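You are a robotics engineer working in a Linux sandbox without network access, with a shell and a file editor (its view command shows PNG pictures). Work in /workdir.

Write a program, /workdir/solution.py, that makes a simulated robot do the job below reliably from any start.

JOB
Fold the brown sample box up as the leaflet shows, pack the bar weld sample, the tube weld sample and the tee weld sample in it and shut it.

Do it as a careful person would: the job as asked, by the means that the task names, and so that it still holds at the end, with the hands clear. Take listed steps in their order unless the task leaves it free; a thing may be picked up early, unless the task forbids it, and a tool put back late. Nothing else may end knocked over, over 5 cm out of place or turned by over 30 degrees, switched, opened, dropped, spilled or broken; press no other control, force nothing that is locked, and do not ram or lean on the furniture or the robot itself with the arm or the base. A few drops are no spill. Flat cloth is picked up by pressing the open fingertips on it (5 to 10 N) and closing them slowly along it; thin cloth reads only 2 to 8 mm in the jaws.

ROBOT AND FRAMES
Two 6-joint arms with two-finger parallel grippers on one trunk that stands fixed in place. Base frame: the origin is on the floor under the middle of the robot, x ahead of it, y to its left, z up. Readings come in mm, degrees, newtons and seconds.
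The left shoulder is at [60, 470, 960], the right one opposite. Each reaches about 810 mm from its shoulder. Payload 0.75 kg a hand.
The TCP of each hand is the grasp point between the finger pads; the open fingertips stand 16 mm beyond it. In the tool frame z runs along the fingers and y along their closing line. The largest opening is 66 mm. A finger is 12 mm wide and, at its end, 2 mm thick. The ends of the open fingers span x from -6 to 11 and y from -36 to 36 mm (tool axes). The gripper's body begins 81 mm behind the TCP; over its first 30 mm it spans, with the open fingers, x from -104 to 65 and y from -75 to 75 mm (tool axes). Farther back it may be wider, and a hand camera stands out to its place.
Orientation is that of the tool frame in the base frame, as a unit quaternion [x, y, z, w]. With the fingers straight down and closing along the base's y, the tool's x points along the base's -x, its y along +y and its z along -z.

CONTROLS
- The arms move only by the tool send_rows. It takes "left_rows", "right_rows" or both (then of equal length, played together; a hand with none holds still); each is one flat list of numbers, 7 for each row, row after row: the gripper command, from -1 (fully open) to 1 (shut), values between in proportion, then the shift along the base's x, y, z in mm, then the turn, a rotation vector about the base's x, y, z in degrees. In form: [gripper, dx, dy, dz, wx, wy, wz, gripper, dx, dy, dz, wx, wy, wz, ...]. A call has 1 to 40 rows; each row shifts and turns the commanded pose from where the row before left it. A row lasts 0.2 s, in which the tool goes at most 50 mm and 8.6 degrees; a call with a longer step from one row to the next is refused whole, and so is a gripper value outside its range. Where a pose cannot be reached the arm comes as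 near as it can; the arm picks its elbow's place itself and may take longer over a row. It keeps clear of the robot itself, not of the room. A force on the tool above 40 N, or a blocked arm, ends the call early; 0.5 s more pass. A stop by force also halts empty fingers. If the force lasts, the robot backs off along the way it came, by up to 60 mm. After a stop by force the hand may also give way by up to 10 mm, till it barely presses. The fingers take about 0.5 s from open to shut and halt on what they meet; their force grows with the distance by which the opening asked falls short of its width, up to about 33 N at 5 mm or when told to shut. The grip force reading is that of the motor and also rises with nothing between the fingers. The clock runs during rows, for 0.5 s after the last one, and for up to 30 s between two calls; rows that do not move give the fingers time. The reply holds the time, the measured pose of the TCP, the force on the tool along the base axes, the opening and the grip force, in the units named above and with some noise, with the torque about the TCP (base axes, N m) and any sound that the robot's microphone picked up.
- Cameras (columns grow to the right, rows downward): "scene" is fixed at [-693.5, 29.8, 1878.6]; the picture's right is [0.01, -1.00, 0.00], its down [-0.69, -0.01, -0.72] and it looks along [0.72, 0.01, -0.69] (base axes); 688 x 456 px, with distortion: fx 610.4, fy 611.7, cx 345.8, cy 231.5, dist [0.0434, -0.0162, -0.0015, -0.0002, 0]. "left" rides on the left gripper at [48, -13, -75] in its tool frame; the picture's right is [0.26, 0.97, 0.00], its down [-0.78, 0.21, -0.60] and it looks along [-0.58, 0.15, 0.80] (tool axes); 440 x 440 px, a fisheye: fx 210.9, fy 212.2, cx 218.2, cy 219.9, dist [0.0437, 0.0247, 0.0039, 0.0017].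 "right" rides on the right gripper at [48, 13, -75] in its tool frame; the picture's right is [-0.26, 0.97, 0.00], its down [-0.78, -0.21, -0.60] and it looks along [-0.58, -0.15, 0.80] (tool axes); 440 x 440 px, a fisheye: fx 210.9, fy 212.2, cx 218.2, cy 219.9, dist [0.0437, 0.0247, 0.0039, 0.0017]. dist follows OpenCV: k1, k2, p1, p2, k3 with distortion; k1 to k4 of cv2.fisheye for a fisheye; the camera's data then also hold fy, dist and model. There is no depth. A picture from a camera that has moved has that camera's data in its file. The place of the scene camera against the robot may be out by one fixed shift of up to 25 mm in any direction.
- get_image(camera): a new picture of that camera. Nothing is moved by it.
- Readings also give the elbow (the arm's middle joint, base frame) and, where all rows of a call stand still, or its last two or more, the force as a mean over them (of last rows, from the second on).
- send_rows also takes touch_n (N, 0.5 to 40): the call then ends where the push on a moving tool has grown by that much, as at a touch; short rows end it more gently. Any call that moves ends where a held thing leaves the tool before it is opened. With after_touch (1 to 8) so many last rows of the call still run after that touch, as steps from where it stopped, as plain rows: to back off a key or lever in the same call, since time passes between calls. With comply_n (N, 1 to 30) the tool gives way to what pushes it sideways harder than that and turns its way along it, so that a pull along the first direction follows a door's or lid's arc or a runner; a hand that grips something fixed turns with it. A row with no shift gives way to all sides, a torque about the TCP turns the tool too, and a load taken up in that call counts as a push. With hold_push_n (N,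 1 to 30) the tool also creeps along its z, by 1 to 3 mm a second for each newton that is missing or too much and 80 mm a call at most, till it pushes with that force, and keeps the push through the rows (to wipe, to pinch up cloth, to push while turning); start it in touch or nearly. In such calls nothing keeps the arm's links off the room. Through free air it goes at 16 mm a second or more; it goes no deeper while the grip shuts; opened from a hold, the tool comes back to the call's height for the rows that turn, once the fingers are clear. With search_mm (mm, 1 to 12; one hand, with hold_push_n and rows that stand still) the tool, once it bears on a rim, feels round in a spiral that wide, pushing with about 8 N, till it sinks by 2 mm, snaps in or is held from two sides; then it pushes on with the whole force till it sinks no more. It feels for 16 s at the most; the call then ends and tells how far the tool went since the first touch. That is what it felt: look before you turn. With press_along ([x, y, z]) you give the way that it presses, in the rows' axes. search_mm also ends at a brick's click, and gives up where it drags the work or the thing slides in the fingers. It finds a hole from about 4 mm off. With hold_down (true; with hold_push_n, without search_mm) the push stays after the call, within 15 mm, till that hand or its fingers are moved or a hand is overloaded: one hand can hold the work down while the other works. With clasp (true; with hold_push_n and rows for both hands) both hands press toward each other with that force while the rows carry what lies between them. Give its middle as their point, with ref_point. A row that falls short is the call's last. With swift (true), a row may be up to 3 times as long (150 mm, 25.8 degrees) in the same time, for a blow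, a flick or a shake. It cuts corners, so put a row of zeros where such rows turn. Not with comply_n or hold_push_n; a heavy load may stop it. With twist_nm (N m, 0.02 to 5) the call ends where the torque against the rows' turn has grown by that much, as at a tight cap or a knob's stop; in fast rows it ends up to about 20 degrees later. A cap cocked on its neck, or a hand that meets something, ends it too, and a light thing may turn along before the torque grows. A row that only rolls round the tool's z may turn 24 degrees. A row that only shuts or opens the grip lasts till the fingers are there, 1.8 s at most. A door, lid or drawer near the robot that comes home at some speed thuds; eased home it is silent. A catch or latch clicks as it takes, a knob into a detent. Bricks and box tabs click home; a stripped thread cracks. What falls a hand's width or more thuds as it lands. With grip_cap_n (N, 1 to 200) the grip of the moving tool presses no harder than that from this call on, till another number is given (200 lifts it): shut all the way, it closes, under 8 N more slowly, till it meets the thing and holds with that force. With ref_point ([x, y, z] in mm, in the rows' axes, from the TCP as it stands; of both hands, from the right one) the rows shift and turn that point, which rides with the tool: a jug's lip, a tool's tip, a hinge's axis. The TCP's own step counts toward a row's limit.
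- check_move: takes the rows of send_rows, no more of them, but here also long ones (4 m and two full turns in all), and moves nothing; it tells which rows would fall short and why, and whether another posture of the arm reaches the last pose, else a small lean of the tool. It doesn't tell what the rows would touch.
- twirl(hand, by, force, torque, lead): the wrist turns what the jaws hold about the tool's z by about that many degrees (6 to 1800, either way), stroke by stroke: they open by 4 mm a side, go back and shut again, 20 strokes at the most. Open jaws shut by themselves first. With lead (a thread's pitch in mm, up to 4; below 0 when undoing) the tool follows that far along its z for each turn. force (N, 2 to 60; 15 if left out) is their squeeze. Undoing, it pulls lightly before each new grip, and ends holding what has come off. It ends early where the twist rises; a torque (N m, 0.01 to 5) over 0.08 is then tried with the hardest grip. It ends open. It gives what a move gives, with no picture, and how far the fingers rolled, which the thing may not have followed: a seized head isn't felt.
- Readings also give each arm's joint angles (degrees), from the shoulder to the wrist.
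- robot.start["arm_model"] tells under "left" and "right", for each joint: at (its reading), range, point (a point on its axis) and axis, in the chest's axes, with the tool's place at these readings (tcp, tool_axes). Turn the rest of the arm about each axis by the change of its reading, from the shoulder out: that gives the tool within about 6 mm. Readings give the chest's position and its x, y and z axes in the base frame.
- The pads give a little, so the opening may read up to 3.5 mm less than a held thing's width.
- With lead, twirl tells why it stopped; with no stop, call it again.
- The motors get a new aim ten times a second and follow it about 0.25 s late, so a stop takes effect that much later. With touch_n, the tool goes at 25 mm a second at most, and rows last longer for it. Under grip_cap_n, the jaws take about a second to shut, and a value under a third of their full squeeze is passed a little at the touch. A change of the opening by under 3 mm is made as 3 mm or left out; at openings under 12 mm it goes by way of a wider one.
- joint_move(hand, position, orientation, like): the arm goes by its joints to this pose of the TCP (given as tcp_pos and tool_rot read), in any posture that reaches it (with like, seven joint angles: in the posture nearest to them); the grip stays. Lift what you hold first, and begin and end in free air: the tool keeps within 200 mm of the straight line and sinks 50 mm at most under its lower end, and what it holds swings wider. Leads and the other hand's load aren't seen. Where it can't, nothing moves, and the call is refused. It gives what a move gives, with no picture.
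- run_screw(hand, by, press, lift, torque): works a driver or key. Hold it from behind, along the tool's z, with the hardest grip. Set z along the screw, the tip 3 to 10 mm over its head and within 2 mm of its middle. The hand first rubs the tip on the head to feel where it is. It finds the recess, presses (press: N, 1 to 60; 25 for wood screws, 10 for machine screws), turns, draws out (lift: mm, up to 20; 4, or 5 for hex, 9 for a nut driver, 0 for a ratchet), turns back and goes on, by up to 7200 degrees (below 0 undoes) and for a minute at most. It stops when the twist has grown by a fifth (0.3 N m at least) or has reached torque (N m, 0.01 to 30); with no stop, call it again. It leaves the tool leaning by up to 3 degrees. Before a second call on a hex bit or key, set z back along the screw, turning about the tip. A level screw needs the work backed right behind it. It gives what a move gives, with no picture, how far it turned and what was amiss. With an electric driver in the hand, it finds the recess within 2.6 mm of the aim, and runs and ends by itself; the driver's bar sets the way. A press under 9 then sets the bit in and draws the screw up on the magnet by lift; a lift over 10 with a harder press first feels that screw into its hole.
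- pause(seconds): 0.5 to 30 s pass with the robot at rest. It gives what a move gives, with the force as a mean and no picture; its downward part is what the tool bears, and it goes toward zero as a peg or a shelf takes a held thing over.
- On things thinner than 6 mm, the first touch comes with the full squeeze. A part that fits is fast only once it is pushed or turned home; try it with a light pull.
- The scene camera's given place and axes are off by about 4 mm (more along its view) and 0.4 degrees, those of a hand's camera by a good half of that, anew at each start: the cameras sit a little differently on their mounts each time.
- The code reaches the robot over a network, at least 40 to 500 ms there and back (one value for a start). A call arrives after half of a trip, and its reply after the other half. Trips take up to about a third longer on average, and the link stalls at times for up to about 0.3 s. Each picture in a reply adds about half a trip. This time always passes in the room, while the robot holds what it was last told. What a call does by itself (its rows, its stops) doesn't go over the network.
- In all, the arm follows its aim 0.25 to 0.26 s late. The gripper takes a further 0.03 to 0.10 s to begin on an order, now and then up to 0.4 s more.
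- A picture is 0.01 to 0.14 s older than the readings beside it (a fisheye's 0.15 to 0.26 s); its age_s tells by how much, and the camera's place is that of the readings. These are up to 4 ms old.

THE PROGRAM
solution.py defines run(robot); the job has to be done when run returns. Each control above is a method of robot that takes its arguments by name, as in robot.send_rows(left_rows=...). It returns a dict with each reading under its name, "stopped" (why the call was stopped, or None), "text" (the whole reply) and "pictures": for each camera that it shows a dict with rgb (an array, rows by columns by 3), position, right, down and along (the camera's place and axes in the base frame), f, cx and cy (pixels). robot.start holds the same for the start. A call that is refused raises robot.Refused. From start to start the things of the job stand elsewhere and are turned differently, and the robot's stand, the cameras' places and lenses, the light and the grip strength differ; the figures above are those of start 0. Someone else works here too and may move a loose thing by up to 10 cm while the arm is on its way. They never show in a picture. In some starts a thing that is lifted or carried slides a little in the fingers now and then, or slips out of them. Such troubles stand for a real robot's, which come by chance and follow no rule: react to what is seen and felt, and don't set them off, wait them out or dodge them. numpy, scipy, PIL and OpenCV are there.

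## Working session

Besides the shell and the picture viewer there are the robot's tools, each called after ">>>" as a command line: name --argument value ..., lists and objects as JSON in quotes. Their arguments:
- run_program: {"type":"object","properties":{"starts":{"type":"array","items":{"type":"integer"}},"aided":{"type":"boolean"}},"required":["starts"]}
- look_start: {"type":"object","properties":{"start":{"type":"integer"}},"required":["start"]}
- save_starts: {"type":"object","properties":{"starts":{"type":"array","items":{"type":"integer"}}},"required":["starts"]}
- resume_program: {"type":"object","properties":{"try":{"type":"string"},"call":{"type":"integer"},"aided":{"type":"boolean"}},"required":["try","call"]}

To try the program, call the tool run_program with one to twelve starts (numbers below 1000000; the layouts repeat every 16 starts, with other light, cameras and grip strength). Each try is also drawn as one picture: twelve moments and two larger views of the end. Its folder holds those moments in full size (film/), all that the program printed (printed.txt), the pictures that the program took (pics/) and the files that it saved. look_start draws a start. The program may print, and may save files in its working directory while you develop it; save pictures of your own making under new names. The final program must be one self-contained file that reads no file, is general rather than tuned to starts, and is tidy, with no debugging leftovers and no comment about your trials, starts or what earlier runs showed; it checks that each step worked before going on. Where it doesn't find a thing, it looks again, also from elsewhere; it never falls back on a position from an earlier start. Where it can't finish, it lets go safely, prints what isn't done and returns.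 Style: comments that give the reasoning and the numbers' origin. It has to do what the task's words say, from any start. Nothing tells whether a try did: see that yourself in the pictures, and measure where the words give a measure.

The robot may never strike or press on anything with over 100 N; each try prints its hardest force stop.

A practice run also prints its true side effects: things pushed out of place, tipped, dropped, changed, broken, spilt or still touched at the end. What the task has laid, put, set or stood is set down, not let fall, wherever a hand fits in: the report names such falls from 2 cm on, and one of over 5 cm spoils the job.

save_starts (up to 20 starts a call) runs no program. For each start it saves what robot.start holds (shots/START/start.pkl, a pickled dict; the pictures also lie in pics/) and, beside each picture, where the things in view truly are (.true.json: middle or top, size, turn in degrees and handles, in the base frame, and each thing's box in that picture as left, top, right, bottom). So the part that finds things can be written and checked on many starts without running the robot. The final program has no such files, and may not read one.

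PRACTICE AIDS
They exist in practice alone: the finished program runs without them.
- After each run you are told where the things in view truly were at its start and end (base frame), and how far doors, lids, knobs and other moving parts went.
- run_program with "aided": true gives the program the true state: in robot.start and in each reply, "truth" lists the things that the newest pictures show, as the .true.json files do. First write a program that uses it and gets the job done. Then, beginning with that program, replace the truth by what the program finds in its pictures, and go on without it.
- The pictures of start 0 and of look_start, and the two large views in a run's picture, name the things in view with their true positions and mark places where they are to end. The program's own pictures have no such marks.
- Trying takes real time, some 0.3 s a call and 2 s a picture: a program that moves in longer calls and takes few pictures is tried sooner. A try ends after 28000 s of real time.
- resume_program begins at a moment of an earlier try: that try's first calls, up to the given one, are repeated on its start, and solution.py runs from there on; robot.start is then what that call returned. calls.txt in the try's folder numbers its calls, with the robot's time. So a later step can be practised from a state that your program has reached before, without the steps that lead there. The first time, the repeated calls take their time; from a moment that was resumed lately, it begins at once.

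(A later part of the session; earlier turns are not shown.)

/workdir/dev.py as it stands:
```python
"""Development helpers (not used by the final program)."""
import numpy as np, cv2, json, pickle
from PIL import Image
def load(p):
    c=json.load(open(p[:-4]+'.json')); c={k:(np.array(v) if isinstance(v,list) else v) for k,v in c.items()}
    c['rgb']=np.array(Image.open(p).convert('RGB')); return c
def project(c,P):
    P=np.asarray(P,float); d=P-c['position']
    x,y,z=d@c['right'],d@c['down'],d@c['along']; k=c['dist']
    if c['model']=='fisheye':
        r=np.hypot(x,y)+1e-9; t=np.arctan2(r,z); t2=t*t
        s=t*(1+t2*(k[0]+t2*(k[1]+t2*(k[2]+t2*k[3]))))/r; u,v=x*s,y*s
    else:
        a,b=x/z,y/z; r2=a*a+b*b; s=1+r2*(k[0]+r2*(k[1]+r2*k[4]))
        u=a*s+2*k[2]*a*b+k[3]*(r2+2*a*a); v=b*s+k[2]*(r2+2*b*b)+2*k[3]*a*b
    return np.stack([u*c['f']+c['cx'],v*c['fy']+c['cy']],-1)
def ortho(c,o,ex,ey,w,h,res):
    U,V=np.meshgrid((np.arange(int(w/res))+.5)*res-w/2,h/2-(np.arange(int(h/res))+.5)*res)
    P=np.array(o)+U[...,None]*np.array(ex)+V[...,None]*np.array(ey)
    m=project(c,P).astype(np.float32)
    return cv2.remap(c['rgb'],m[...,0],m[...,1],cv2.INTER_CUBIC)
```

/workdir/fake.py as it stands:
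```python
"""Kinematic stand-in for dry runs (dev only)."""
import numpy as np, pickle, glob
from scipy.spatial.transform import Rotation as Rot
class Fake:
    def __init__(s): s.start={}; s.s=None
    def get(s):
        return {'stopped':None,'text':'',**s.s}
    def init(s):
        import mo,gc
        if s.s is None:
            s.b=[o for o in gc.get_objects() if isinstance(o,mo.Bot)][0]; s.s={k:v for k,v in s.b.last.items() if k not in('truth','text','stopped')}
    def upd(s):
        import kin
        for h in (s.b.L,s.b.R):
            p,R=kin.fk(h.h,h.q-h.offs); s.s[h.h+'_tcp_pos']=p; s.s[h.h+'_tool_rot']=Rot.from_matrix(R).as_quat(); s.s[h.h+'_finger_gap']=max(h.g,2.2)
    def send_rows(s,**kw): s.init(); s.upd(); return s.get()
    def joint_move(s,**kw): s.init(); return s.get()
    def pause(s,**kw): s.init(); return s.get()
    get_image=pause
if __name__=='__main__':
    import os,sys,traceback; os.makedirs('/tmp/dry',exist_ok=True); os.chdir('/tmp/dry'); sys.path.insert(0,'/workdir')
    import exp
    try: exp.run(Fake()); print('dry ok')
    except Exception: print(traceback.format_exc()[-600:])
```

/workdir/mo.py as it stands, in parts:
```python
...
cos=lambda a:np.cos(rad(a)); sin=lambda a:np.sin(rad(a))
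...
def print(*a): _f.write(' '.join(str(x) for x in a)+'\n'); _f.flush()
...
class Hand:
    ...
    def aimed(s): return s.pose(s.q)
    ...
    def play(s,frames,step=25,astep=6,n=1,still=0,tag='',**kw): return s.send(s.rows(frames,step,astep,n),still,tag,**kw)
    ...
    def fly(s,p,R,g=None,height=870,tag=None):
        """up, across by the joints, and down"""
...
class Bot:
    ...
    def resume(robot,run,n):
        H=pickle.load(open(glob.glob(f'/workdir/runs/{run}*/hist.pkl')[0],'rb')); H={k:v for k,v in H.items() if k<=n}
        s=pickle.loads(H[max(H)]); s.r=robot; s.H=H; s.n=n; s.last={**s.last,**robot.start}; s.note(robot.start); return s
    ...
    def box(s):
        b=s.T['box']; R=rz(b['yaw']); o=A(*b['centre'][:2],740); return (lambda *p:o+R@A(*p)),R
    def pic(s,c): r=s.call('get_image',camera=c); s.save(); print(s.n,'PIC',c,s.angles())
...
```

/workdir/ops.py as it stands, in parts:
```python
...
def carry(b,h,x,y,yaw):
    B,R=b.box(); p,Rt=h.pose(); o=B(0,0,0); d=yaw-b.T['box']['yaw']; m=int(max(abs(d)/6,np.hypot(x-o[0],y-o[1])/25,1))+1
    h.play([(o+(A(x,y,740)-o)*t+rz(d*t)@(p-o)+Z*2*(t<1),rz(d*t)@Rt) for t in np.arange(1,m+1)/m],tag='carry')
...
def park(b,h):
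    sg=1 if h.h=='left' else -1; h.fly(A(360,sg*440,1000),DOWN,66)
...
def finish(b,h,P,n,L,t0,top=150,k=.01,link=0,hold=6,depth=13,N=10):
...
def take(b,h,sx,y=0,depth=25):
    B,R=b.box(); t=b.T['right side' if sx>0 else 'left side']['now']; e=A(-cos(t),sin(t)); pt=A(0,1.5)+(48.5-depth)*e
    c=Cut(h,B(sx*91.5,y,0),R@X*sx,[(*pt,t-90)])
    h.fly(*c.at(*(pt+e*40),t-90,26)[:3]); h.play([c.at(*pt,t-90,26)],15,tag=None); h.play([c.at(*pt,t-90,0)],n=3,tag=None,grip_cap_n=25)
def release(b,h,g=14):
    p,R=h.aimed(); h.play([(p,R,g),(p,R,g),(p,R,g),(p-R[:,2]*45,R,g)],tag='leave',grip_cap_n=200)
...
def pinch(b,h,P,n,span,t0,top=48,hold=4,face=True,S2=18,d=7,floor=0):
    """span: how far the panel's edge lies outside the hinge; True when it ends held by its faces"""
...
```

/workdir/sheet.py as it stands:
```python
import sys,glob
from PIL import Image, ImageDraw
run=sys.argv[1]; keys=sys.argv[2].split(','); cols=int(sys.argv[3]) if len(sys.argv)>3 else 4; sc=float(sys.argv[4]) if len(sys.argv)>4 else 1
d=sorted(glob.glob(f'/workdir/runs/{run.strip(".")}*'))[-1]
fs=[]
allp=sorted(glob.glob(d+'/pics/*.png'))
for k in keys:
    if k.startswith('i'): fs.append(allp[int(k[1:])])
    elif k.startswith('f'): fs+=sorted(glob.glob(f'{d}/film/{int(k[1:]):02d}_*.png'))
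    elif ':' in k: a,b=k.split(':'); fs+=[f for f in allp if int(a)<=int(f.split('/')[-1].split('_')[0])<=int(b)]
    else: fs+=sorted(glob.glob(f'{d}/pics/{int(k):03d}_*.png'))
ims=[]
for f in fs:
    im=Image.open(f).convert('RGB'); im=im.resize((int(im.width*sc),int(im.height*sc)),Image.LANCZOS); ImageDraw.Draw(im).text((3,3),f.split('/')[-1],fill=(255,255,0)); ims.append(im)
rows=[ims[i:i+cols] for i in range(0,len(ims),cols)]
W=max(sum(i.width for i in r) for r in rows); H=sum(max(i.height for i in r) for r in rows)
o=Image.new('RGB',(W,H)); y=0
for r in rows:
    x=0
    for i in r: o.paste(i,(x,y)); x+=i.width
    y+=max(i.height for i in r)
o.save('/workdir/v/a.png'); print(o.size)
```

>>> resume_program --try "037_start1" --call 308 --aided true

```text
start 1: the program ran to its end; ended at 564 s after 20 calls; force stops 0; side effects: none; picture: runs/040_start1/film.png
truly, at the start (base frame, mm): brown sample box middle [388.0, 59.0, 741.0], turned 1.0 degrees; bar weld sample middle [589.0, -182.0, 748.0], turned -49.0 degrees; brown sample box inside top [388.0, 60.0, 743.0], turned 1.0 degrees; tube weld sample middle [497.0, -300.0, 750.0], turned -108.0 degrees; tee weld sample middle [334.0, -276.0, 750.0], turned -48.0 degrees; brown sample box left side middle [272.0, 57.0, 741.0], turned to 0.0 degrees (shut 90.0, open 0.0); brown sample box left front ear middle [274.0, -51.0, 741.0], turned to -0.0 degrees (shut 90.0, open 0.0); brown sample box front wall middle [390.0, -47.0, 741.0], turned to -0.0 degrees (shut 90.0, open 0.0); brown sample box wall top middle [390.0, -75.0, 741.0], turned to -0.0 degrees (shut 90.0, open 0.0); brown sample box inner wall middle [390.0, -101.0, 741.0], turned to 0.0 degrees (shut 90.0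, open 0.0); brown sample box left back ear middle [271.0, 162.0, 741.0], turned to 0.0 degrees (shut 90.0, open 0.0); brown sample box back wall middle [386.0, 164.0, 741.0], turned to -0.0 degrees (shut 90.0, open 0.0); brown sample box right side middle [504.0, 60.0, 741.0], turned to 0.0 degrees (shut 90.0, open 0.0); brown sample box right front ear middle [505.0, -47.0, 741.0], turned to -0.0 degrees (shut 90.0, open 0.0); brown sample box left lid wing middle [279.0, 266.0, 741.0], turned to 0.0 degrees (shut 90.0, open 0.0); brown sample box right back ear middle [502.0, 166.0, 741.0], turned to 0.0 degrees (shut 90.0, open 0.0)
truly, at the end (base frame, mm): brown sample box middle [374.0, 245.0, 742.0], turned 10.0 degrees; bar weld sample middle [589.0, -182.0, 748.0], turned -49.0 degrees; brown sample box inside top [374.0, 247.0, 743.0], turned 10.0 degrees; tee weld sample middle [334.0, -276.0, 750.0], turned -48.0 degrees; brown sample box left front ear middle [326.0, 157.0, 766.0], turned to 89.6 degrees (shut 90.0, open 0.0); brown sample box wall top middle [388.0, 168.0, 790.0], turned to 85.5 degrees (shut 90.0, open 0.0); brown sample box inner wall middle [387.0, 172.0, 766.0], turned to 93.6 degrees (shut 90.0, open 0.0); brown sample box front wall middle [388.0, 165.0, 766.0], turned to 89.4 degrees (shut 90.0, open 0.0); brown sample box right side middle [465.0, 261.0, 766.0], turned to 89.0 degrees (shut 90.0, open 0.0); brown sample box left side middle [284.0, 230.0, 766.0], turned to 89.0 degrees (shut 90.0, open 0.0); brown sample box right back ear middle [424.0, 337.0, 766.0], turned to 83.6 degrees (shut 90.0, open 0.0); brown sample box left back ear middle [296.0, 314.0, 766.0], turned to 84.7 degrees (shut 90.0, open 0.0); brown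 sample box back wall middle [356.0, 350.0, 742.0], turned to -0.1 degrees (shut 90.0, open 0.0); leaflet middle [735.0, 221.0, 873.0], turned -70.0 degrees; brown sample box right lid wing middle [442.0, 470.0, 742.0], turned to 0.5 degrees (shut 90.0, open 0.0); brown sample box lid middle [338.0, 449.0, 741.0], turned to 0.1 degrees (shut 90.0, open 0.0)
truly, parts that move: brown sample box left side turns from 90 (shut) to 0 (open) degrees: 0 at the start, 0 to 89 on the way, 89 at the end; brown sample box left front ear turns from 90 (shut) to 0 (open) degrees: -0 at the start, -0 to 89.6 on the way, 89.6 at the end; brown sample box front wall turns from 90 (shut) to 0 (open) degrees: -0 at the start, -0 to 90.6 on the way, 89.4 at the end; brown sample box wall top turns from 90 (shut) to 0 (open) degrees: -0 at the start, -0 to 86.5 on the way, 85.5 at the end; brown sample box inner wall turns from 90 (shut) to 0 (open) degrees: 0 at the start, 0 to 124.2 on the way, 93.6 at the end; brown sample box left back ear turns from 90 (shut) to 0 (open) degrees: 0 at the start, 0 to 84.7 on the way, 84.7 at the end; brown sample box back wall turns from 90 (shut) to 0 (open) degrees: -0 at the start, -1.6 to 0.3 on the way, -0.1 at the end; brown sample box right side turns from 90 (shut) to 0 (open) degrees: 0 at the start, 0 to 89 on the way, 89 at the end
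```

```bash
cd /workdir; ./o
```

```text
312 r fix err [-0.3 2.0 11.2] 1d F [1 1 2] gap 0.0 | 379,247,9 ls=88 wt=58 iw=121 rs=88
313 r fix err [-0.1 0.4 1.7] 0d F [-11 -11 6] gap 0.0 | 379,247,9 
314 r on err [0.8 0.5 3.0 ] 0d F [-7 -8 7] gap 0.0 | 379,247,9 
315 l cap8 err [2.2 0.9 5.6] 1d F [5 -5 0] gap 9.5 | 379,248,9 fw=90 wt=59 iw=120
316 r F8 err [-1.1 -1.8 -0.8] 0d F [-1 -1 9] gap 0.0 | 379,248,9 wt=60 rlw=0
59.7 119.7 90.5
317 r F14 err [-1.2 -1.9 -1.0 ] 0d F [1 1 14] gap 0.0 | 379,248,9 iw=119
60.0 119.4 90.5
318 r F20 err [-1.2 -2.0 -1.1] 1d F [12 10 17] gap 0.0 | 378,248,9 
60.5 119.0 90.5
319 r F25 err [-1.5 -2.8 -1.2] 1d F [7 6 22] gap 0.0 | 378,248,9 t1 z742.0 wt=62 iw=118 bw=-1
61.5 118.1 90.5
320 r F29 err [-1.7 -2.8 -1.3] 1d F [12 9 27] gap 0.0 | 378,248,9 t1 z742.0 
61.9 117.7 90.4
321 r F33 err [-1.9 -3.0 -1.7] 1d F [19 16 26] gap 0.0 | 377,248,9 t1 z742.0 wt=66 iw=114
65.7 114.1 90.2
322 PIC left 377,248,9 t1 z742.0 
323 PIC right 377,248,9 t1 z742.0 
377,248,10 t1 z742.0 wt=72 iw=109
325 l 16 err [0.3 1.6 5.1] 0d F [3 -3 0] gap 17.1 heard: click, click | 376,247,10 t2 z744.0 ls=89 wt=86 iw=94 bw=-2 rs=89 lid=-1
326 PIC left 376,247,10 t2 z744.0 
327 r up err [0.8 -0.9 -9.3] 1d F [-1 1 -4] gap 0.0 | 374,245,10 fw=89 bw=0 lid=0
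328 PIC scene 374,245,10 
```

```bash
cd /workdir
cat shots/*/pics/*.true.json | grep -o '"name": "[^"]*"' | sort | uniq -c; python3 - <<'E'
import json,glob
for f in glob.glob('shots/1/pics/*.true.json'):
  d=json.load(open(f))
  for t in (d if isinstance(d,list) else d.get('things',d)):
    if 'lid' in t['name'] or 'flap' in t['name'] or 'leaf' in t['name']: print(json.dumps(t)[:300])
E
cat maps.py; python3 sheet.py 040 i-1 1 1.5
```

```text
     48 "name": "bar weld sample"
     48 "name": "brown sample box back wall"
     48 "name": "brown sample box front wall"
     42 "name": "brown sample box inner wall"
     48 "name": "brown sample box inside"
     45 "name": "brown sample box left back ear"
     42 "name": "brown sample box left front ear"
     33 "name": "brown sample box left lid wing"
     48 "name": "brown sample box left side"
      3 "name": "brown sample box lid flap"
     39 "name": "brown sample box lid"
     45 "name": "brown sample box right back ear"
     27 "name": "brown sample box right front ear"
      9 "name": "brown sample box right lid wing"
     48 "name": "brown sample box right side"
     48 "name": "brown sample box wall top"
     48 "name": "brown sample box"
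      3 "name": "leaflet"
     48 "name": "tee weld sample"
     48 "name": "tube weld sample"
{"name": "brown sample box left lid wing", "centre": [279.0, 266.0, 741.0], "handles": [[265.0, 277.0, 741.0]], "moves": "turns", "axis": [-0.02, 1.0, 0.0], "pivot": [298.0, 264.0, 741.0], "now": 0.0, "shut_open": [90.0, 0.0], "box": [245, 307, 295, 336]}
{"name": "brown sample box left lid wing", "centre": [279.0, 266.0, 741.0], "handles": [[265.0, 277.0, 741.0]], "moves": "turns", "axis": [-0.02, 1.0, 0.0], "pivot": [298.0, 264.0, 741.0], "now": 0.0, "shut_open": [90.0, 0.0]}
{"name": "brown sample box left lid wing", "centre": [279.0, 266.0, 741.0], "handles": [[265.0, 277.0, 741.0]], "moves": "turns", "axis": [-0.02, 1.0, 0.0], "pivot": [298.0, 264.0, 741.0], "now": 0.0, "shut_open": [90.0, 0.0], "box": [305, 135, 366, 171]}
import json,glob,pickle,numpy as np,cv2
from dev import *; from an3 import HALF; from kin import Rz
tiles=[]
for s in [0,3,4,6,10,11,14,5,1,2,7,8,9,12,13,15]:
    c=load(glob.glob(f'shots/{s}/pics/*scene.png')[0]); T={}
    for f in glob.glob(f'shots/{s}/pics/*.true.json'):
        for t in json.load(open(f))['things']: T[t['name']]=t
    res=3.6; im=ortho(c,[450,130,740],[0,-1,0],[1,0,0],1400,900,res).copy()
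    px=lambda p:(int((130-p[1])/res+700/res),int((450-p[0])/res+450/res))
    b=T['brown sample box']; P=np.r_[HALF,HALF[::-1]*[-1,1]]@Rz(np.radians(b['yaw']))[:2,:2].T+b['centre'][:2]
    cv2.polylines(im,[np.array([px(p) for p in P])],True,(255,255,0))
    for n,t in T.items():
        if 'weld' in n or n=='leaflet':
            w,d=t['size'][:2]; Q=np.array([(-w,-d),(w,-d),(w,d),(-w,d)])/2@Rz(np.radians(t['yaw']))[:2,:2].T+t['centre'][:2]
            cv2.polylines(im,[np.array([px(p) for p in Q])],True,(255,0,0) if 'weld' in n else (255,0,255))
    for sh in ((60,470),(60,-470)): cv2.circle(im,px(sh),int(580/res),(0,255,0))
    cv2.line(im,px((195,800)),px((195,-600)),(0,255,255)); cv2.putText(im,str(s),(3,18),0,.7,(255,255,0),2); tiles.append(im)
    print(s,b['centre'][:2],b['yaw'],[(n[:4],t['centre'][:2],t['yaw']) for n,t in T.items() if 'weld' in n or n=='leaflet'])
Image.fromarray(np.vstack([np.hstack(tiles[i:i+4]) for i in range(0,16,4)])).save('v/a.png')
(1032, 684)
```

View /workdir/v/a.png

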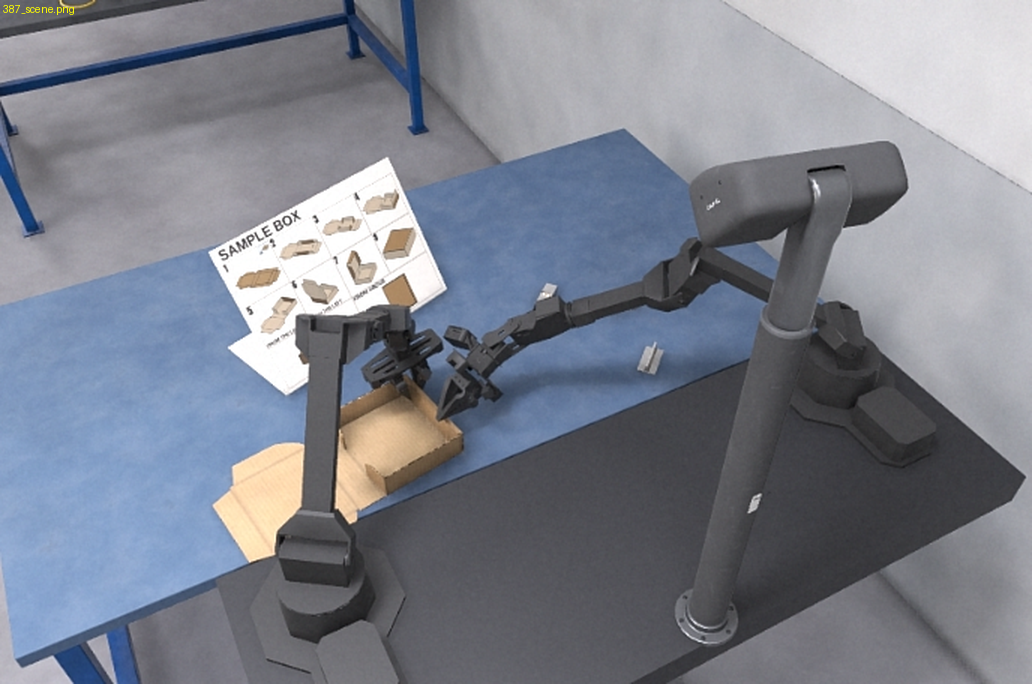

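```bash
cd /workdir; cat > exp.py <<'E'
from ops import *
def panel(b,h,name,P,n,L,top=150):
    for k in range(4):
        b.pic(h.h); t0=b.T[name]['now'] if name in b.T else 0; B,R=b.box()
        if t0>=40: break
        pinch(b,h,B(*P,0),R@n,L*cos(t0)+1,t0,face=False,S2=14,hold=3)
    finish(b,h,B(*P,0),R@n,L,t0,top=top); b.pic(h.h)
def run(robot):
    b=Bot.resume(robot,'040',328); h=b.L; r=b.R; r.firm=False
    park(b,r); p,R=h.aimed(); h.play([(p+Z*70,R,20)],tag=None)
    take(b,h,1); carry(b,h,450,110,0); release(b,h)
    B,R=b.box(); h.fly(B(0,230,190),DOWN,66); b.pic('left'); b.pic('scene'); print(list(b.T))
    panel(b,h,'left lid wing',(-87,220),-X,40)
    panel(b,h,'right lid wing',(87,220),X,40)
    panel(b,h,'lid flap',(0,282),Y,40.5,160)
    park(b,h); b.pic('scene')
E
python3 fake.py
```

```text
^^^^^^^^^^^^^^^^^^^
  File "/workdir/mo.py", line 62, in play
    def play(s,frames,step=25,astep=6,n=1,still=0,tag='',**kw): return s.send(s.rows(frames,step,astep,n),still,tag,**kw)
                                                                              ~~~~~~^^^^^^^^^^^^^^^^^^^^^
  File "/workdir/mo.py", line 50, in rows
    if not okq(q): raise RuntimeError(f'unreachable {s.h} {p0+(p-p0)*t} {None if q is None else deg(q)}')
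                   ^^^^^^^^^^^^^^^^^^^^^^^^^^^^^^^^^^^^^^^^^^^^^^^^^^^^^^^^^^^^^^^^^^^^^^^^^^^^^^^^^^^^^^
RuntimeError: unreachable left [541.9 110.  765. ] None
```

```bash
cd /workdir; sed -i 's/take(b,h,1); carry(b,h,450,110,0)/take(b,h,-1); carry(b,h,450,110,0)/' exp.py; python3 fake.py
```

```text
^^^^^^^^^^^
  File "/workdir/mo.py", line 87, in turn
    if best is None: raise RuntimeError(f'no reach {s.h} {[(p,None if s.ik(p,R) is None else deg(s.ik(p,R))) for p,R in frames]}')
                     ^^^^^^^^^^^^^^^^^^^^^^^^^^^^^^^^^^^^^^^^^^^^^^^^^^^^^^^^^^^^^^^^^^^^^^^^^^^^^^^^^^^^^^^^^^^^^^^^^^^^^^^^^^^^^
RuntimeError: no reach left [(array([223.5, 441.9, 741.7]), array([-127.9,   82.1, -213.7,   54.1,   55.9,   52.7])), (array([259.2, 448.2, 766.9]), array([ -1.5,  14.5, 137.9,  -5.3,  47.4, -97.2])), (array([268.9, 449.9, 760.6]), array([  1.1,  31.5, 119.9,  -6.3,  70.3, -94.5]))]
```

>>> resume_program --try "040_start1" --call 328 --aided true

```text
start 1: the program ran to its end; ended at 628 s after 38 calls; force stops 0; side effects: none; picture: runs/041_start1/film.png
truly, at the start (base frame, mm): brown sample box middle [388.0, 59.0, 741.0], turned 1.0 degrees; bar weld sample middle [589.0, -182.0, 748.0], turned -49.0 degrees; brown sample box inside top [388.0, 60.0, 743.0], turned 1.0 degrees; tube weld sample middle [497.0, -300.0, 750.0], turned -108.0 degrees; tee weld sample middle [334.0, -276.0, 750.0], turned -48.0 degrees; brown sample box left side middle [272.0, 57.0, 741.0], turned to 0.0 degrees (shut 90.0, open 0.0); brown sample box left front ear middle [274.0, -51.0, 741.0], turned to -0.0 degrees (shut 90.0, open 0.0); brown sample box front wall middle [390.0, -47.0, 741.0], turned to -0.0 degrees (shut 90.0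, open 0.0); brown sample box wall top middle [390.0, -75.0, 741.0], turned to -0.0 degrees (shut 90.0, open 0.0); brown sample box inner wall middle [390.0, -101.0, 741.0], turned to 0.0 degrees (shut 90.0, open 0.0); brown sample box left back ear middle [271.0, 162.0, 741.0], turned to 0.0 degrees (shut 90.0, open 0.0); brown sample box back wall middle [386.0, 164.0, 741.0], turned to -0.0 degrees (shut 90.0, open 0.0); brown sample box right side middle [504.0, 60.0, 741.0], turned to 0.0 degrees (shut 90.0, open 0.0); brown sample box right front ear middle [505.0, -47.0, 741.0], turned to -0.0 degrees (shut 90.0, open 0.0); brown sample box left lid wing middle [279.0, 266.0, 741.0], turned to 0.0 degrees (shut 90.0, open 0.0); brown sample box right back ear middle [502.0, 166.0, 741.0], turned to 0.0 degrees (shut 90.0, open 0.0)
truly, at the end (base frame, mm): brown sample box middle [462.0, 106.0, 742.0], turned -2.0 degrees; bar weld sample middle [589.0, -182.0, 748.0], turned -49.0 degrees; brown sample box inside top [462.0, 107.0, 743.0], turned -2.0 degrees; tube weld sample middle [497.0, -300.0, 750.0], turned -108.0 degrees; tee weld sample middle [334.0, -276.0, 750.0], turned -48.0 degrees; brown sample box left lid wing middle [367.0, 318.0, 753.0], turned to 40.4 degrees (shut 90.0, open 0.0); brown sample box lid middle [468.0, 312.0, 741.0], turned to 0.0 degrees (shut 90.0, open 0.0); brown sample box left back ear middle [399.0, 188.0, 766.0], turned to 84.6 degrees (shut 90.0, open 0.0); brown sample box lid flap middle [470.0, 408.0, 742.0], turned to 0.4 degrees (shut 90.0, open 0.0); brown sample box back wall middle [465.0, 212.0, 742.0], turned to -0.0 degrees (shut 90.0, open 0.0); brown sample box left side middle [370.0, 108.0, 766.0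], turned to 89.0 degrees (shut 90.0, open 0.0); brown sample box right back ear middle [529.0, 185.0, 766.0], turned to 83.6 degrees (shut 90.0, open 0.0); brown sample box right lid wing middle [573.0, 312.0, 742.0], turned to 0.5 degrees (shut 90.0, open 0.0); brown sample box right side middle [554.0, 103.0, 766.0], turned to 89.0 degrees (shut 90.0, open 0.0); brown sample box wall top middle [460.0, 27.0, 790.0], turned to 85.4 degrees (shut 90.0, open 0.0); brown sample box inner wall middle [460.0, 31.0, 766.0], turned to 93.7 degrees (shut 90.0, open 0.0)
truly, parts that move: brown sample box left side turns from 90 (shut) to 0 (open) degrees: 0 at the start, 0 to 89 on the way, 89 at the end; brown sample box left front ear turns from 90 (shut) to 0 (open) degrees: -0 at the start, -0 to 89.6 on the way, 89.6 at the end; brown sample box front wall turns from 90 (shut) to 0 (open) degrees: -0 at the start, -0 to 90.6 on the way, 89.4 at the end; brown sample box wall top turns from 90 (shut) to 0 (open) degrees: -0 at the start, -0 to 86.5 on the way, 85.4 at the end; brown sample box inner wall turns from 90 (shut) to 0 (open) degrees: 0 at the start, 0 to 124.2 on the way, 93.7 at the end; brown sample box left back ear turns from 90 (shut) to 0 (open) degrees: 0 at the start, 0 to 84.7 on the way, 84.6 at the end; brown sample box back wall turns from 90 (shut) to 0 (open) degrees: -0 at the start, -1.6 to 0.3 on the way, -0 at the end; brown sample box right side turns from 90 (shut) to 0 (open) degrees: 0 at the start, 0 to 89 on the way, 89 at the end
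```

```bash
cd /workdir; ./o | cut -c1-170
```

```text
336 l carry err [-0.4 2.2 0.5] 0d F [-7 10 6] gap 1.7 | 449,113,0 
337 l leave err [-2.1 1.6 -2.8] 0d F [0 0 -5] gap 13.7 | 449,113,0 
339 PIC left 449,113,0 
340 PIC scene 449,113,0 
['box', 'bar weld sample', 'inside', 'tube weld sample', 'tee weld sample', 'left side', 'left front ear', 'front wall', 'wall top', 'inner wall', 'left back ear', 'back 
341 PIC left 449,113,0 
346 l close err [-0.2 0.4 -0.0 ] 0d F [-6 2 23] gap 44.2 | 447,113,0 
347 l roll 26 err [3.2 0.5 -1.2] 1d F [-10 2 26] gap 42.6 | 447,113,0 llw=32
348 l roll 48 err [-0.3 0.4 -2.8] 0d F [-16 5 30] gap 36.7 | 448,113,0 llw=52
held 448,113,0 
352 l open err [3.5 0.8 -1.5] 0d F [8 -2 -4] gap 54.6 | 457,110,-1 llw=20
353 PIC left 457,110,-1 
358 l close err [1.3 1.4 0.1] 1d F [-5 3 20] gap 41.7 | 455,110,-1 
359 l roll 26 err [4.7 1.4 -1.2] 1d F [-7 2 20] gap 38.4 | 455,110,-1 llw=53
360 l roll 48 err [0.8 1.5 -2.2] 1d F [-13 3 24] gap 33.3 | 455,110,-1 llw=74
361 l squeeze err [0.4 1.4 -2.3] 0d F [-12 3 23] gap 32.8 | 455,110,-1 wt=85 llw=73
held 455,110,-1 
365 l open err [2.5 -0.5 -0.5] 1d F [8 -3 -3] gap 52.6 | 462,106,-2 llw=40
366 PIC left 462,106,-2 
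 s.sg=h.turn([s.at(u,z,l)[:2] for u,z,l in keys])
 ~~~~~~^^^^^^^^^^^^^^^^^^^^^^^^^^^^^^^^^^^^^
 File "/workdir/mo.py", line 87, in turn
 if best is None: raise RuntimeError(f'no reach {s.h} {[(p,None if s.ik(p,R) is None else deg(s.ik(p,R))) for p,R in frames]}')
 ^^^^^^^^^^^^^^^^^^^^^^^^^^^^^^^^^^^^^^^^^^^^^^^^^^^^^^^^^^^^^^^^^^^^^^^^^^^^^^^^^^^^^^^^^^^^^^^^^^^^^^^^^^^^^
RuntimeError: no reach left [(array([362.2, 329.6, 759.0 ]), array([-43.9, 27.4, 152.5, 138.1, 49.5, 90.1])), (array([392.0 , 328.6, 766.9]), array([-19.3, 33.2, 100.8, -
```

```bash
cd /workdir; cat > exp.py <<'E'
from ops import *
def panel(b,h,name,P,n,L,top=150):
    for k in range(4):
        b.pic(h.h); t0=b.T[name]['now'] if name in b.T else 0; B,R=b.box()
        if t0>=62: break
        pinch(b,h,B(*P,0),R@n,L*cos(t0)+1,t0,face=True,S2=18,hold=1,top=48 if t0<30 else 30)
    finish(b,h,B(*P,0),R@n,L,t0,top=top); b.pic(h.h)
def run(robot):
    b=Bot.resume(robot,'041',366); h=b.L; r=b.R
    panel(b,h,'left lid wing',(-87,220),-X,40)
    panel(b,h,'right lid wing',(87,220),X,40)
    panel(b,h,'lid flap',(0,282),Y,40.5,160)
    park(b,h); b.pic('scene')
E
```

```text
(no output)
```

>>> resume_program --try "041_start1" --call 366 --aided true

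```text
start 1: the program ran to its end; ended at 737 s after 73 calls; force stops 0; side effects: none; picture: runs/042_start1/film.png
truly, at the start (base frame, mm): brown sample box middle [388.0, 59.0, 741.0], turned 1.0 degrees; bar weld sample middle [589.0, -182.0, 748.0], turned -49.0 degrees; brown sample box inside top [388.0, 60.0, 743.0], turned 1.0 degrees; tube weld sample middle [497.0, -300.0, 750.0], turned -108.0 degrees; tee weld sample middle [334.0, -276.0, 750.0], turned -48.0 degrees; brown sample box left side middle [272.0, 57.0, 741.0], turned to 0.0 degrees (shut 90.0, open 0.0); brown sample box left front ear middle [274.0, -51.0, 741.0], turned to -0.0 degrees (shut 90.0, open 0.0); brown sample box front wall middle [390.0, -47.0, 741.0], turned to -0.0 degrees (shut 90.0, open 0.0); brown sample box wall top middle [390.0, -75.0, 741.0], turned to -0.0 degrees (shut 90.0, open 0.0); brown sample box inner wall middle [390.0, -101.0, 741.0], turned to 0.0 degrees (shut 90.0, open 0.0); brown sample box left back ear middle [271.0, 162.0, 741.0], turned to 0.0 degrees (shut 90.0, open 0.0); brown sample box back wall middle [386.0, 164.0, 741.0], turned to -0.0 degrees (shut 90.0, open 0.0); brown sample box right side middle [504.0, 60.0, 741.0], turned to 0.0 degrees (shut 90.0, open 0.0); brown sample box right front ear middle [505.0, -47.0, 741.0], turned to -0.0 degrees (shut 90.0, open 0.0); brown sample box left lid wing middle [279.0, 266.0, 741.0], turned to 0.0 degrees (shut 90.0, open 0.0); brown sample box right back ear middle [502.0, 166.0, 741.0], turned to 0.0 degrees (shut 90.0, open 0.0)
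truly, at the end (base frame, mm): brown sample box middle [451.0, 106.0, 741.0], turned 2.0 degrees; bar weld sample middle [589.0, -182.0, 748.0], turned -49.0 degrees; brown sample box inside top [451.0, 108.0, 743.0], turned 2.0 degrees; tube weld sample middle [497.0, -300.0, 750.0], turned -108.0 degrees; tee weld sample middle [334.0, -276.0, 750.0], turned -48.0 degrees; brown sample box right lid wing middle [540.0, 318.0, 758.0], turned to 65.5 degrees (shut 90.0, open 0.0); brown sample box lid middle [445.0, 312.0, 742.0], turned to -0.0 degrees (shut 90.0, open 0.0); brown sample box right back ear middle [514.0, 189.0, 766.0], turned to 83.5 degrees (shut 90.0, open 0.0); brown sample box lid flap middle [442.0, 408.0, 742.0], turned to 0.4 degrees (shut 90.0, open 0.0); brown sample box back wall middle [448.0, 212.0, 742.0], turned to 0.0 degrees (shut 90.0, open 0.0); brown sample box left lid wing middle [358.0, 313.0, 760.0], turned to 89.3 degrees (shut 90.0, open 0.0); brown sample box left back ear middle [384.0, 185.0, 766.0], turned to 84.6 degrees (shut 90.0, open 0.0); brown sample box right side middle [543.0, 109.0, 766.0], turned to 88.9 degrees (shut 90.0, open 0.0); leaflet middle [752.0, 223.0, 873.0], turned -74.0 degrees; brown sample box left side middle [360.0, 103.0, 766.0], turned to 88.9 degrees (shut 90.0, open 0.0); brown sample box inner wall middle [454.0, 32.0, 766.0], turned to 94.0 degrees (shut 90.0, open 0.0)
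truly, parts that move: brown sample box left side turns from 90 (shut) to 0 (open) degrees: 0 at the start, 0 to 89 on the way, 88.9 at the end; brown sample box left front ear turns from 90 (shut) to 0 (open) degrees: -0 at the start, -0 to 89.6 on the way, 89.6 at the end; brown sample box front wall turns from 90 (shut) to 0 (open) degrees: -0 at the start, -0 to 89.4 on the way, 89.4 at the end; brown sample box wall top turns from 90 (shut) to 0 (open) degrees: -0 at the start, -0 to 85.5 on the way, 85.2 at the end; brown sample box inner wall turns from 90 (shut) to 0 (open) degrees: 0 at the start, 0 to 94 on the way, 94 at the end; brown sample box left back ear turns from 90 (shut) to 0 (open) degrees: 0 at the start, 0 to 84.7 on the way, 84.6 at the end; brown sample box back wall turns from 90 (shut) to 0 (open) degrees: -0 at the start, -0.1 to 0.2 on the way, 0 at the end; brown sample box right side turns from 90 (shut) to 0 (open) degrees: 0 at the start, 0 to 89 on the way, 88.9 at the end
```

```bash
cd /workdir; ./o | cut -c1-130
```

```text
367 PIC left 462,106,-2 
372 l close err [7.5 0.0 0.3] 1d F [-1 0 18] gap 26.3 | 462,106,-2 llw=55
373 l roll 26 err [8.2 0.1 -4.9] 2d F [-2 1 11] gap 2.5 | 458,106,-2 llw=112 rlw=1
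374 l roll 30 err [-1.6 -0.1 -0.4] 0d F [-12 2 25] gap 2.2 | 458,106,-2 llw=118
held 458,106,-2 llw=120
377 l back 0 err [1.2 -0.3 1.9] 1d F [3 -1 4] gap 2.2 | 461,105,-2 llw=90
378 l leave err [-0.5 -0.4 -0.3] 0d F [-1 1 -6] gap 14.0 | 462,104,-2 t5 z751.0 llw=72
379 PIC left 462,104,-2 t5 z751.0 
384 l grip err [-0.0 -2.7 1.7] 0d F [0 1 0] gap 1.7 | 461,104,-2 llw=71
385 l roll err [13.9 -3.2 -2.9] 4d F [-6 1 24] gap 3.9 | 467,102,-3 llw=142
386 l push err [6.4 -2.5 -3.1] 2d F [3 -1 15] gap 14.3 | 468,103,-2 llw=154
held 469,103,-2 
388 l back err [-0.0 -2.9 1.4] 0d F [8 -3 -4] gap 16.0 | 470,103,-3 llw=90
389 PIC left 470,103,-3 
390 PIC left 470,103,-3 
395 l close err [1.6 0.1 0.6] 0d F [7 -2 13] gap 46.8 | 473,103,-3 
396 l roll 26 err [-4.9 0.0 -2.8] 1d F [4 -2 14] gap 36.4 | 472,103,-3 rlw=9
397 l roll 48 err [-10.0 -0.7 -14.3] 3d F [2 2 17] gap 0.0 | 475,104,-3 
held 475,104,-3 
401 l open err [0.4 -1.1 -1.3] 0d F [-16 4 1] gap 55.2 | 471,103,-1 llw=89
402 PIC left 471,103,-1 
407 l close err [0.8 1.9 0.8] 0d F [7 -1 10] gap 47.6 | 474,103,-1 rlw=10
408 l roll 26 err [-3.3 2.0 -1.7] 1d F [6 -2 7] gap 39.5 | 472,103,0 rlw=38
409 l roll 48 err [-1.2 1.6 -1.4] 2d F [1 2 21] gap 36.1 | 474,101,1 rlw=55
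held 474,101,1 
STOP stopped in row 1 (left hand): the held thing left the tool; the comman
413 l open err [7.3 -3.1 10.0 ] 2d F [-15 4 1] gap 54.3 | 464,104,0 rlw=25
414 PIC left 464,104,0 
421 l close err [0.3 0.6 1.1] 0d F [3 1 10] gap 40.3 | 465,104,0 rlw=26
422 l roll 26 err [-1.8 1.0 -1.7] 1d F [11 -4 6] gap 31.9 | 465,103,0 rlw=56
423 l roll 48 err [0.7 0.1 -0.5] 1d F [3 2 20] gap 30.8 | 466,103,1 rlw=78
425 l back 0 err [10.8 -0.4 7.9] 2d F [-1 2 15] gap 21.6 | 458,104,1 rlw=43
427 l open err [1.6 -0.0 0.1] 0d F [1 0 -5] gap 50.7 | 457,105,0 rlw=40
428 PIC left 457,105,0 
433 l close err [-3.6 0.8 0.6] 1d F [5 0 13] gap 32.2 | 459,105,0 rlw=49
434 l roll 26 err [-8.3 1.3 -3.8] 1d F [2 -2 8] gap 13.2 | 458,104,1 rlw=94
435 l roll 30 err [-4.0 2.1 -2.9] 1d F [10 -4 4] gap 2.5 | 458,106,0 rlw=116
held 457,106,0 rlw=117
438 l back 0 err [0.2 1.3 2.3] 1d F [-10 2 9] gap 2.2 | 455,106,0 rlw=90
439 l leave err [-0.1 1.1 -0.0 ] 0d F [3 -1 -5] gap 14.3 | 451,106,2 rlw=66
35),42)])
 File "/workdir/ops.py", line 52, in __init__
 s.sg=h.turn([s.at(u,z,l)[:2] for u,z,l in keys])
 ~~~~~~^^^^^^^^^^^^^^^^^^^^^^^^^^^^^^^^^^^^^
 File "/workdir/mo.py", line 87, in turn
 if best is None: raise RuntimeError(f'no reach {s.h} {[(p,None if s.ik(p,R) is None else deg(s.ik(p,R))) for p,R in frames]}')
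 ^^^^^^^^^^^^^^^^^^^^^^^^^^^^^^^^^^^^^^^^^^^^^^^^^^^^^^^^^^^^^^^^^^^^^^^^^^^^^^^^^^^^^^^^^^^^^^^^^^^^^^^^^^^^^
RuntimeError: no reach left [(array([564.7, 325.0 , 758.8]), None), (array([534.8, 325.0 , 766.9]), array([-20.1, 32.8, 101.6, 14.
```

```bash
cd /workdir; cat > exp.py <<'E'
from ops import *
def panel(b,h,name,P,n,L,top=150):
    for k in range(4):
        b.pic(h.h); t0=b.T[name]['now'] if name in b.T else 0; B,R=b.box()
        if t0>=62: break
        pinch(b,h,B(*P,0),R@n,L*cos(t0)+1,t0,face=True,S2=18,hold=1,top=48 if t0<30 else 30)
    finish(b,h,B(*P,0),R@n,L,t0,top=top); b.pic(h.h)
def run(robot):
    b=Bot.resume(robot,'042',439); h=b.L; r=b.R
    take(b,h,-1); carry(b,h,400,110,0); release(b,h)
    panel(b,h,'right lid wing',(87,220),X,40)
    panel(b,h,'lid flap',(0,282),Y,40.5,160)
    park(b,h); b.pic('scene')
E
```

```text
(no output)
```

>>> resume_program --try "042_start1" --call 439 --aided true

```text
start 1: the program ran to its end; ended at 850 s after 67 calls; force stops 1, the hardest at 40 N; side effects: none; picture: runs/043_start1/film.png
truly, at the start (base frame, mm): brown sample box middle [388.0, 59.0, 741.0], turned 1.0 degrees; bar weld sample middle [589.0, -182.0, 748.0], turned -49.0 degrees; brown sample box inside top [388.0, 60.0, 743.0], turned 1.0 degrees; tube weld sample middle [497.0, -300.0, 750.0], turned -108.0 degrees; tee weld sample middle [334.0, -276.0, 750.0], turned -48.0 degrees; brown sample box left side middle [272.0, 57.0, 741.0], turned to 0.0 degrees (shut 90.0, open 0.0); brown sample box left front ear middle [274.0, -51.0, 741.0], turned to -0.0 degrees (shut 90.0, open 0.0); brown sample box front wall middle [390.0, -47.0, 741.0], turned to -0.0 degrees (shut 90.0, open 0.0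); brown sample box wall top middle [390.0, -75.0, 741.0], turned to -0.0 degrees (shut 90.0, open 0.0); brown sample box inner wall middle [390.0, -101.0, 741.0], turned to 0.0 degrees (shut 90.0, open 0.0); brown sample box left back ear middle [271.0, 162.0, 741.0], turned to 0.0 degrees (shut 90.0, open 0.0); brown sample box back wall middle [386.0, 164.0, 741.0], turned to -0.0 degrees (shut 90.0, open 0.0); brown sample box right side middle [504.0, 60.0, 741.0], turned to 0.0 degrees (shut 90.0, open 0.0); brown sample box right front ear middle [505.0, -47.0, 741.0], turned to -0.0 degrees (shut 90.0, open 0.0); brown sample box left lid wing middle [279.0, 266.0, 741.0], turned to 0.0 degrees (shut 90.0, open 0.0); brown sample box right back ear middle [502.0, 166.0, 741.0], turned to 0.0 degrees (shut 90.0, open 0.0)
truly, at the end (base frame, mm): brown sample box middle [383.0, 19.0, 741.0], turned 0.0 degrees; bar weld sample middle [589.0, -182.0, 748.0], turned -49.0 degrees; brown sample box inside top [383.0, 21.0, 743.0], turned 0.0 degrees; tube weld sample middle [497.0, -300.0, 750.0], turned -108.0 degrees; tee weld sample middle [334.0, -276.0, 750.0], turned -48.0 degrees; brown sample box lid flap middle [381.0, 305.0, 761.0], turned to 80.0 degrees (shut 90.0, open 0.0); brown sample box left lid wing middle [294.0, 228.0, 760.0], turned to 89.1 degrees (shut 90.0, open 0.0); brown sample box lid middle [382.0, 226.0, 741.0], turned to -0.0 degrees (shut 90.0, open 0.0); brown sample box right lid wing middle [475.0, 229.0, 759.0], turned to 70.4 degrees (shut 90.0, open 0.0); brown sample box back wall middle [382.0, 125.0, 742.0], turned to 0.0 degrees (shut 90.0, open 0.0); brown sample box left back ear middle [318.0, 100.0, 766.0], turned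 to 84.4 degrees (shut 90.0, open 0.0); brown sample box right back ear middle [448.0, 101.0, 766.0], turned to 83.3 degrees (shut 90.0, open 0.0)
truly, parts that move: brown sample box left side turns from 90 (shut) to 0 (open) degrees: 0 at the start, 0 to 89 on the way, 88.9 at the end; brown sample box left front ear turns from 90 (shut) to 0 (open) degrees: -0 at the start, -0 to -0 on the way, -0 at the end; brown sample box front wall turns from 90 (shut) to 0 (open) degrees: -0 at the start, -0 to 89.4 on the way, 89.4 at the end; brown sample box wall top turns from 90 (shut) to 0 (open) degrees: -0 at the start, -0 to 85.4 on the way, 84.9 at the end; brown sample box inner wall turns from 90 (shut) to 0 (open) degrees: 0 at the start, 0 to 94.2 on the way, 94.2 at the end; brown sample box left back ear turns from 90 (shut) to 0 (open) degrees: 0 at the start, 0 to 84.6 on the way, 84.4 at the end; brown sample box back wall turns from 90 (shut) to 0 (open) degrees: -0 at the start, -0.2 to 1.3 on the way, 0 at the end; brown sample box right side turns from 90 (shut) to 0 (open) degrees: 0 at the start, 0 to 89 on the way, 88.9 at the end
```

```bash
cd /workdir; ./o | cut -c1-130; python3 maps.py >/dev/null
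```

```text
443 l carry err [1.6 -2.2 0.1] 0d F [7 -8 -3] gap 2.0 | 402,108,1 
444 l leave err [-1.0 1.5 -3.4] 1d F [1 0 -7] gap 14.0 | 401,109,1 
445 PIC left 401,109,1 
450 l grip err [1.4 -1.1 0.7] 1d F [14 -6 0] gap 2.0 | 400,109,1 
STOP stopped in row 21 (left hand): the force on the tool passed its limit 
451 l roll err [0.0 0.0 0.] 0d F [0 0 -1] gap 2.0 | 390,108,2 rlw=130
452 l push err [-7.9 -1.0 -3.1] 2d F [1 3 12] gap 14.8 | 381,103,6 rlw=104
held 380,103,6 rlw=103
454 l back err [3.2 -2.0 4.3] 1d F [-1 -1 -5] gap 14.8 | 382,109,4 rlw=71
455 PIC left 382,109,4 
456 PIC left 382,109,4 
463 l close err [-2.4 3.9 0.1] 1d F [-6 8 27] gap 47.0 | 384,115,4 rlw=70
464 l roll 26 err [-2.3 0.1 -1.4] 1d F [-6 6 25] gap 43.4 | 384,115,4 lf=35
465 l roll 48 err [-2.0 5.9 -3.1] 1d F [-6 11 25] gap 36.4 | 384,115,4 lf=52
held 384,115,4 
STOP stopped in row 1 (left hand): the held thing left the tool; the comman
469 l open err [3.7 -4.4 3.7] 1d F [4 -2 -4] gap 55.4 | 386,69,3 lbe=84 rbe=83 lf=19
470 PIC left 386,69,3 
475 l close err [-2.3 1.7 0.1] 1d F [-5 5 23] gap 42.3 | 387,73,3 
476 l roll 26 err [-2.1 -2.3 -1.3] 1d F [-7 4 23] gap 38.9 | 387,73,3 lf=54
477 l roll 48 err [-1.9 2.6 -2.4] 1d F [-7 8 24] gap 33.3 | 387,73,3 lf=72
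479 l back 0 err [4.6 6.1 4.0 ] 0d F [4 2 16] gap 26.9 | 391,54,3 lf=29
481 l open err [0.6 -0.3 -1.1] 0d F [-1 -2 -5] gap 53.5 | 390,54,2 lf=33
482 PIC left 390,54,2 
487 l close err [-2.2 2.3 0.0 ] 1d F [-5 3 21] gap 37.2 | 391,57,3 
488 l roll 26 err [-1.9 -4.7 -3.9] 2d F [-4 1 16] gap 22.4 | 391,57,3 lf=81
489 l roll 30 err [-2.0 -1.0 -3.4] 1d F [-3 3 18] gap 10.9 | 391,58,3 lf=100
held 391,59,2 lf=112
492 l back 0 err [-0.5 3.9 1.3] 1d F [3 -2 5] gap 2.2 | 393,58,3 lf=90
493 l leave err [0.2 3.6 -2.2] 0d F [0 1 -5] gap 14.3 | 393,48,2 bw=1 lid=2 lf=64
494 PIC left 393,47,2 lid=1
499 l grip err [-1.7 -1.2 0.5] 0d F [3 -1 0] gap 2.0 | 392,45,2 bw=0 lid=0 lf=63
500 l roll err [-2.4 -22.9 -2.9] 4d F [-5 4 26] gap 3.1 | 382,26,0 lf=138
501 l push err [-5.1 -10.3 0.8] 2d F [-1 -4 21] gap 14.8 | 382,25,1 lf=148
held 382,25,0 
503 l back err [-0.2 -1.7 2.1] 0d F [7 -4 -5] gap 16.2 | 383,19,0 lf=80
504 PIC left 383,19,0 
506 PIC scene 383,19,0 
```

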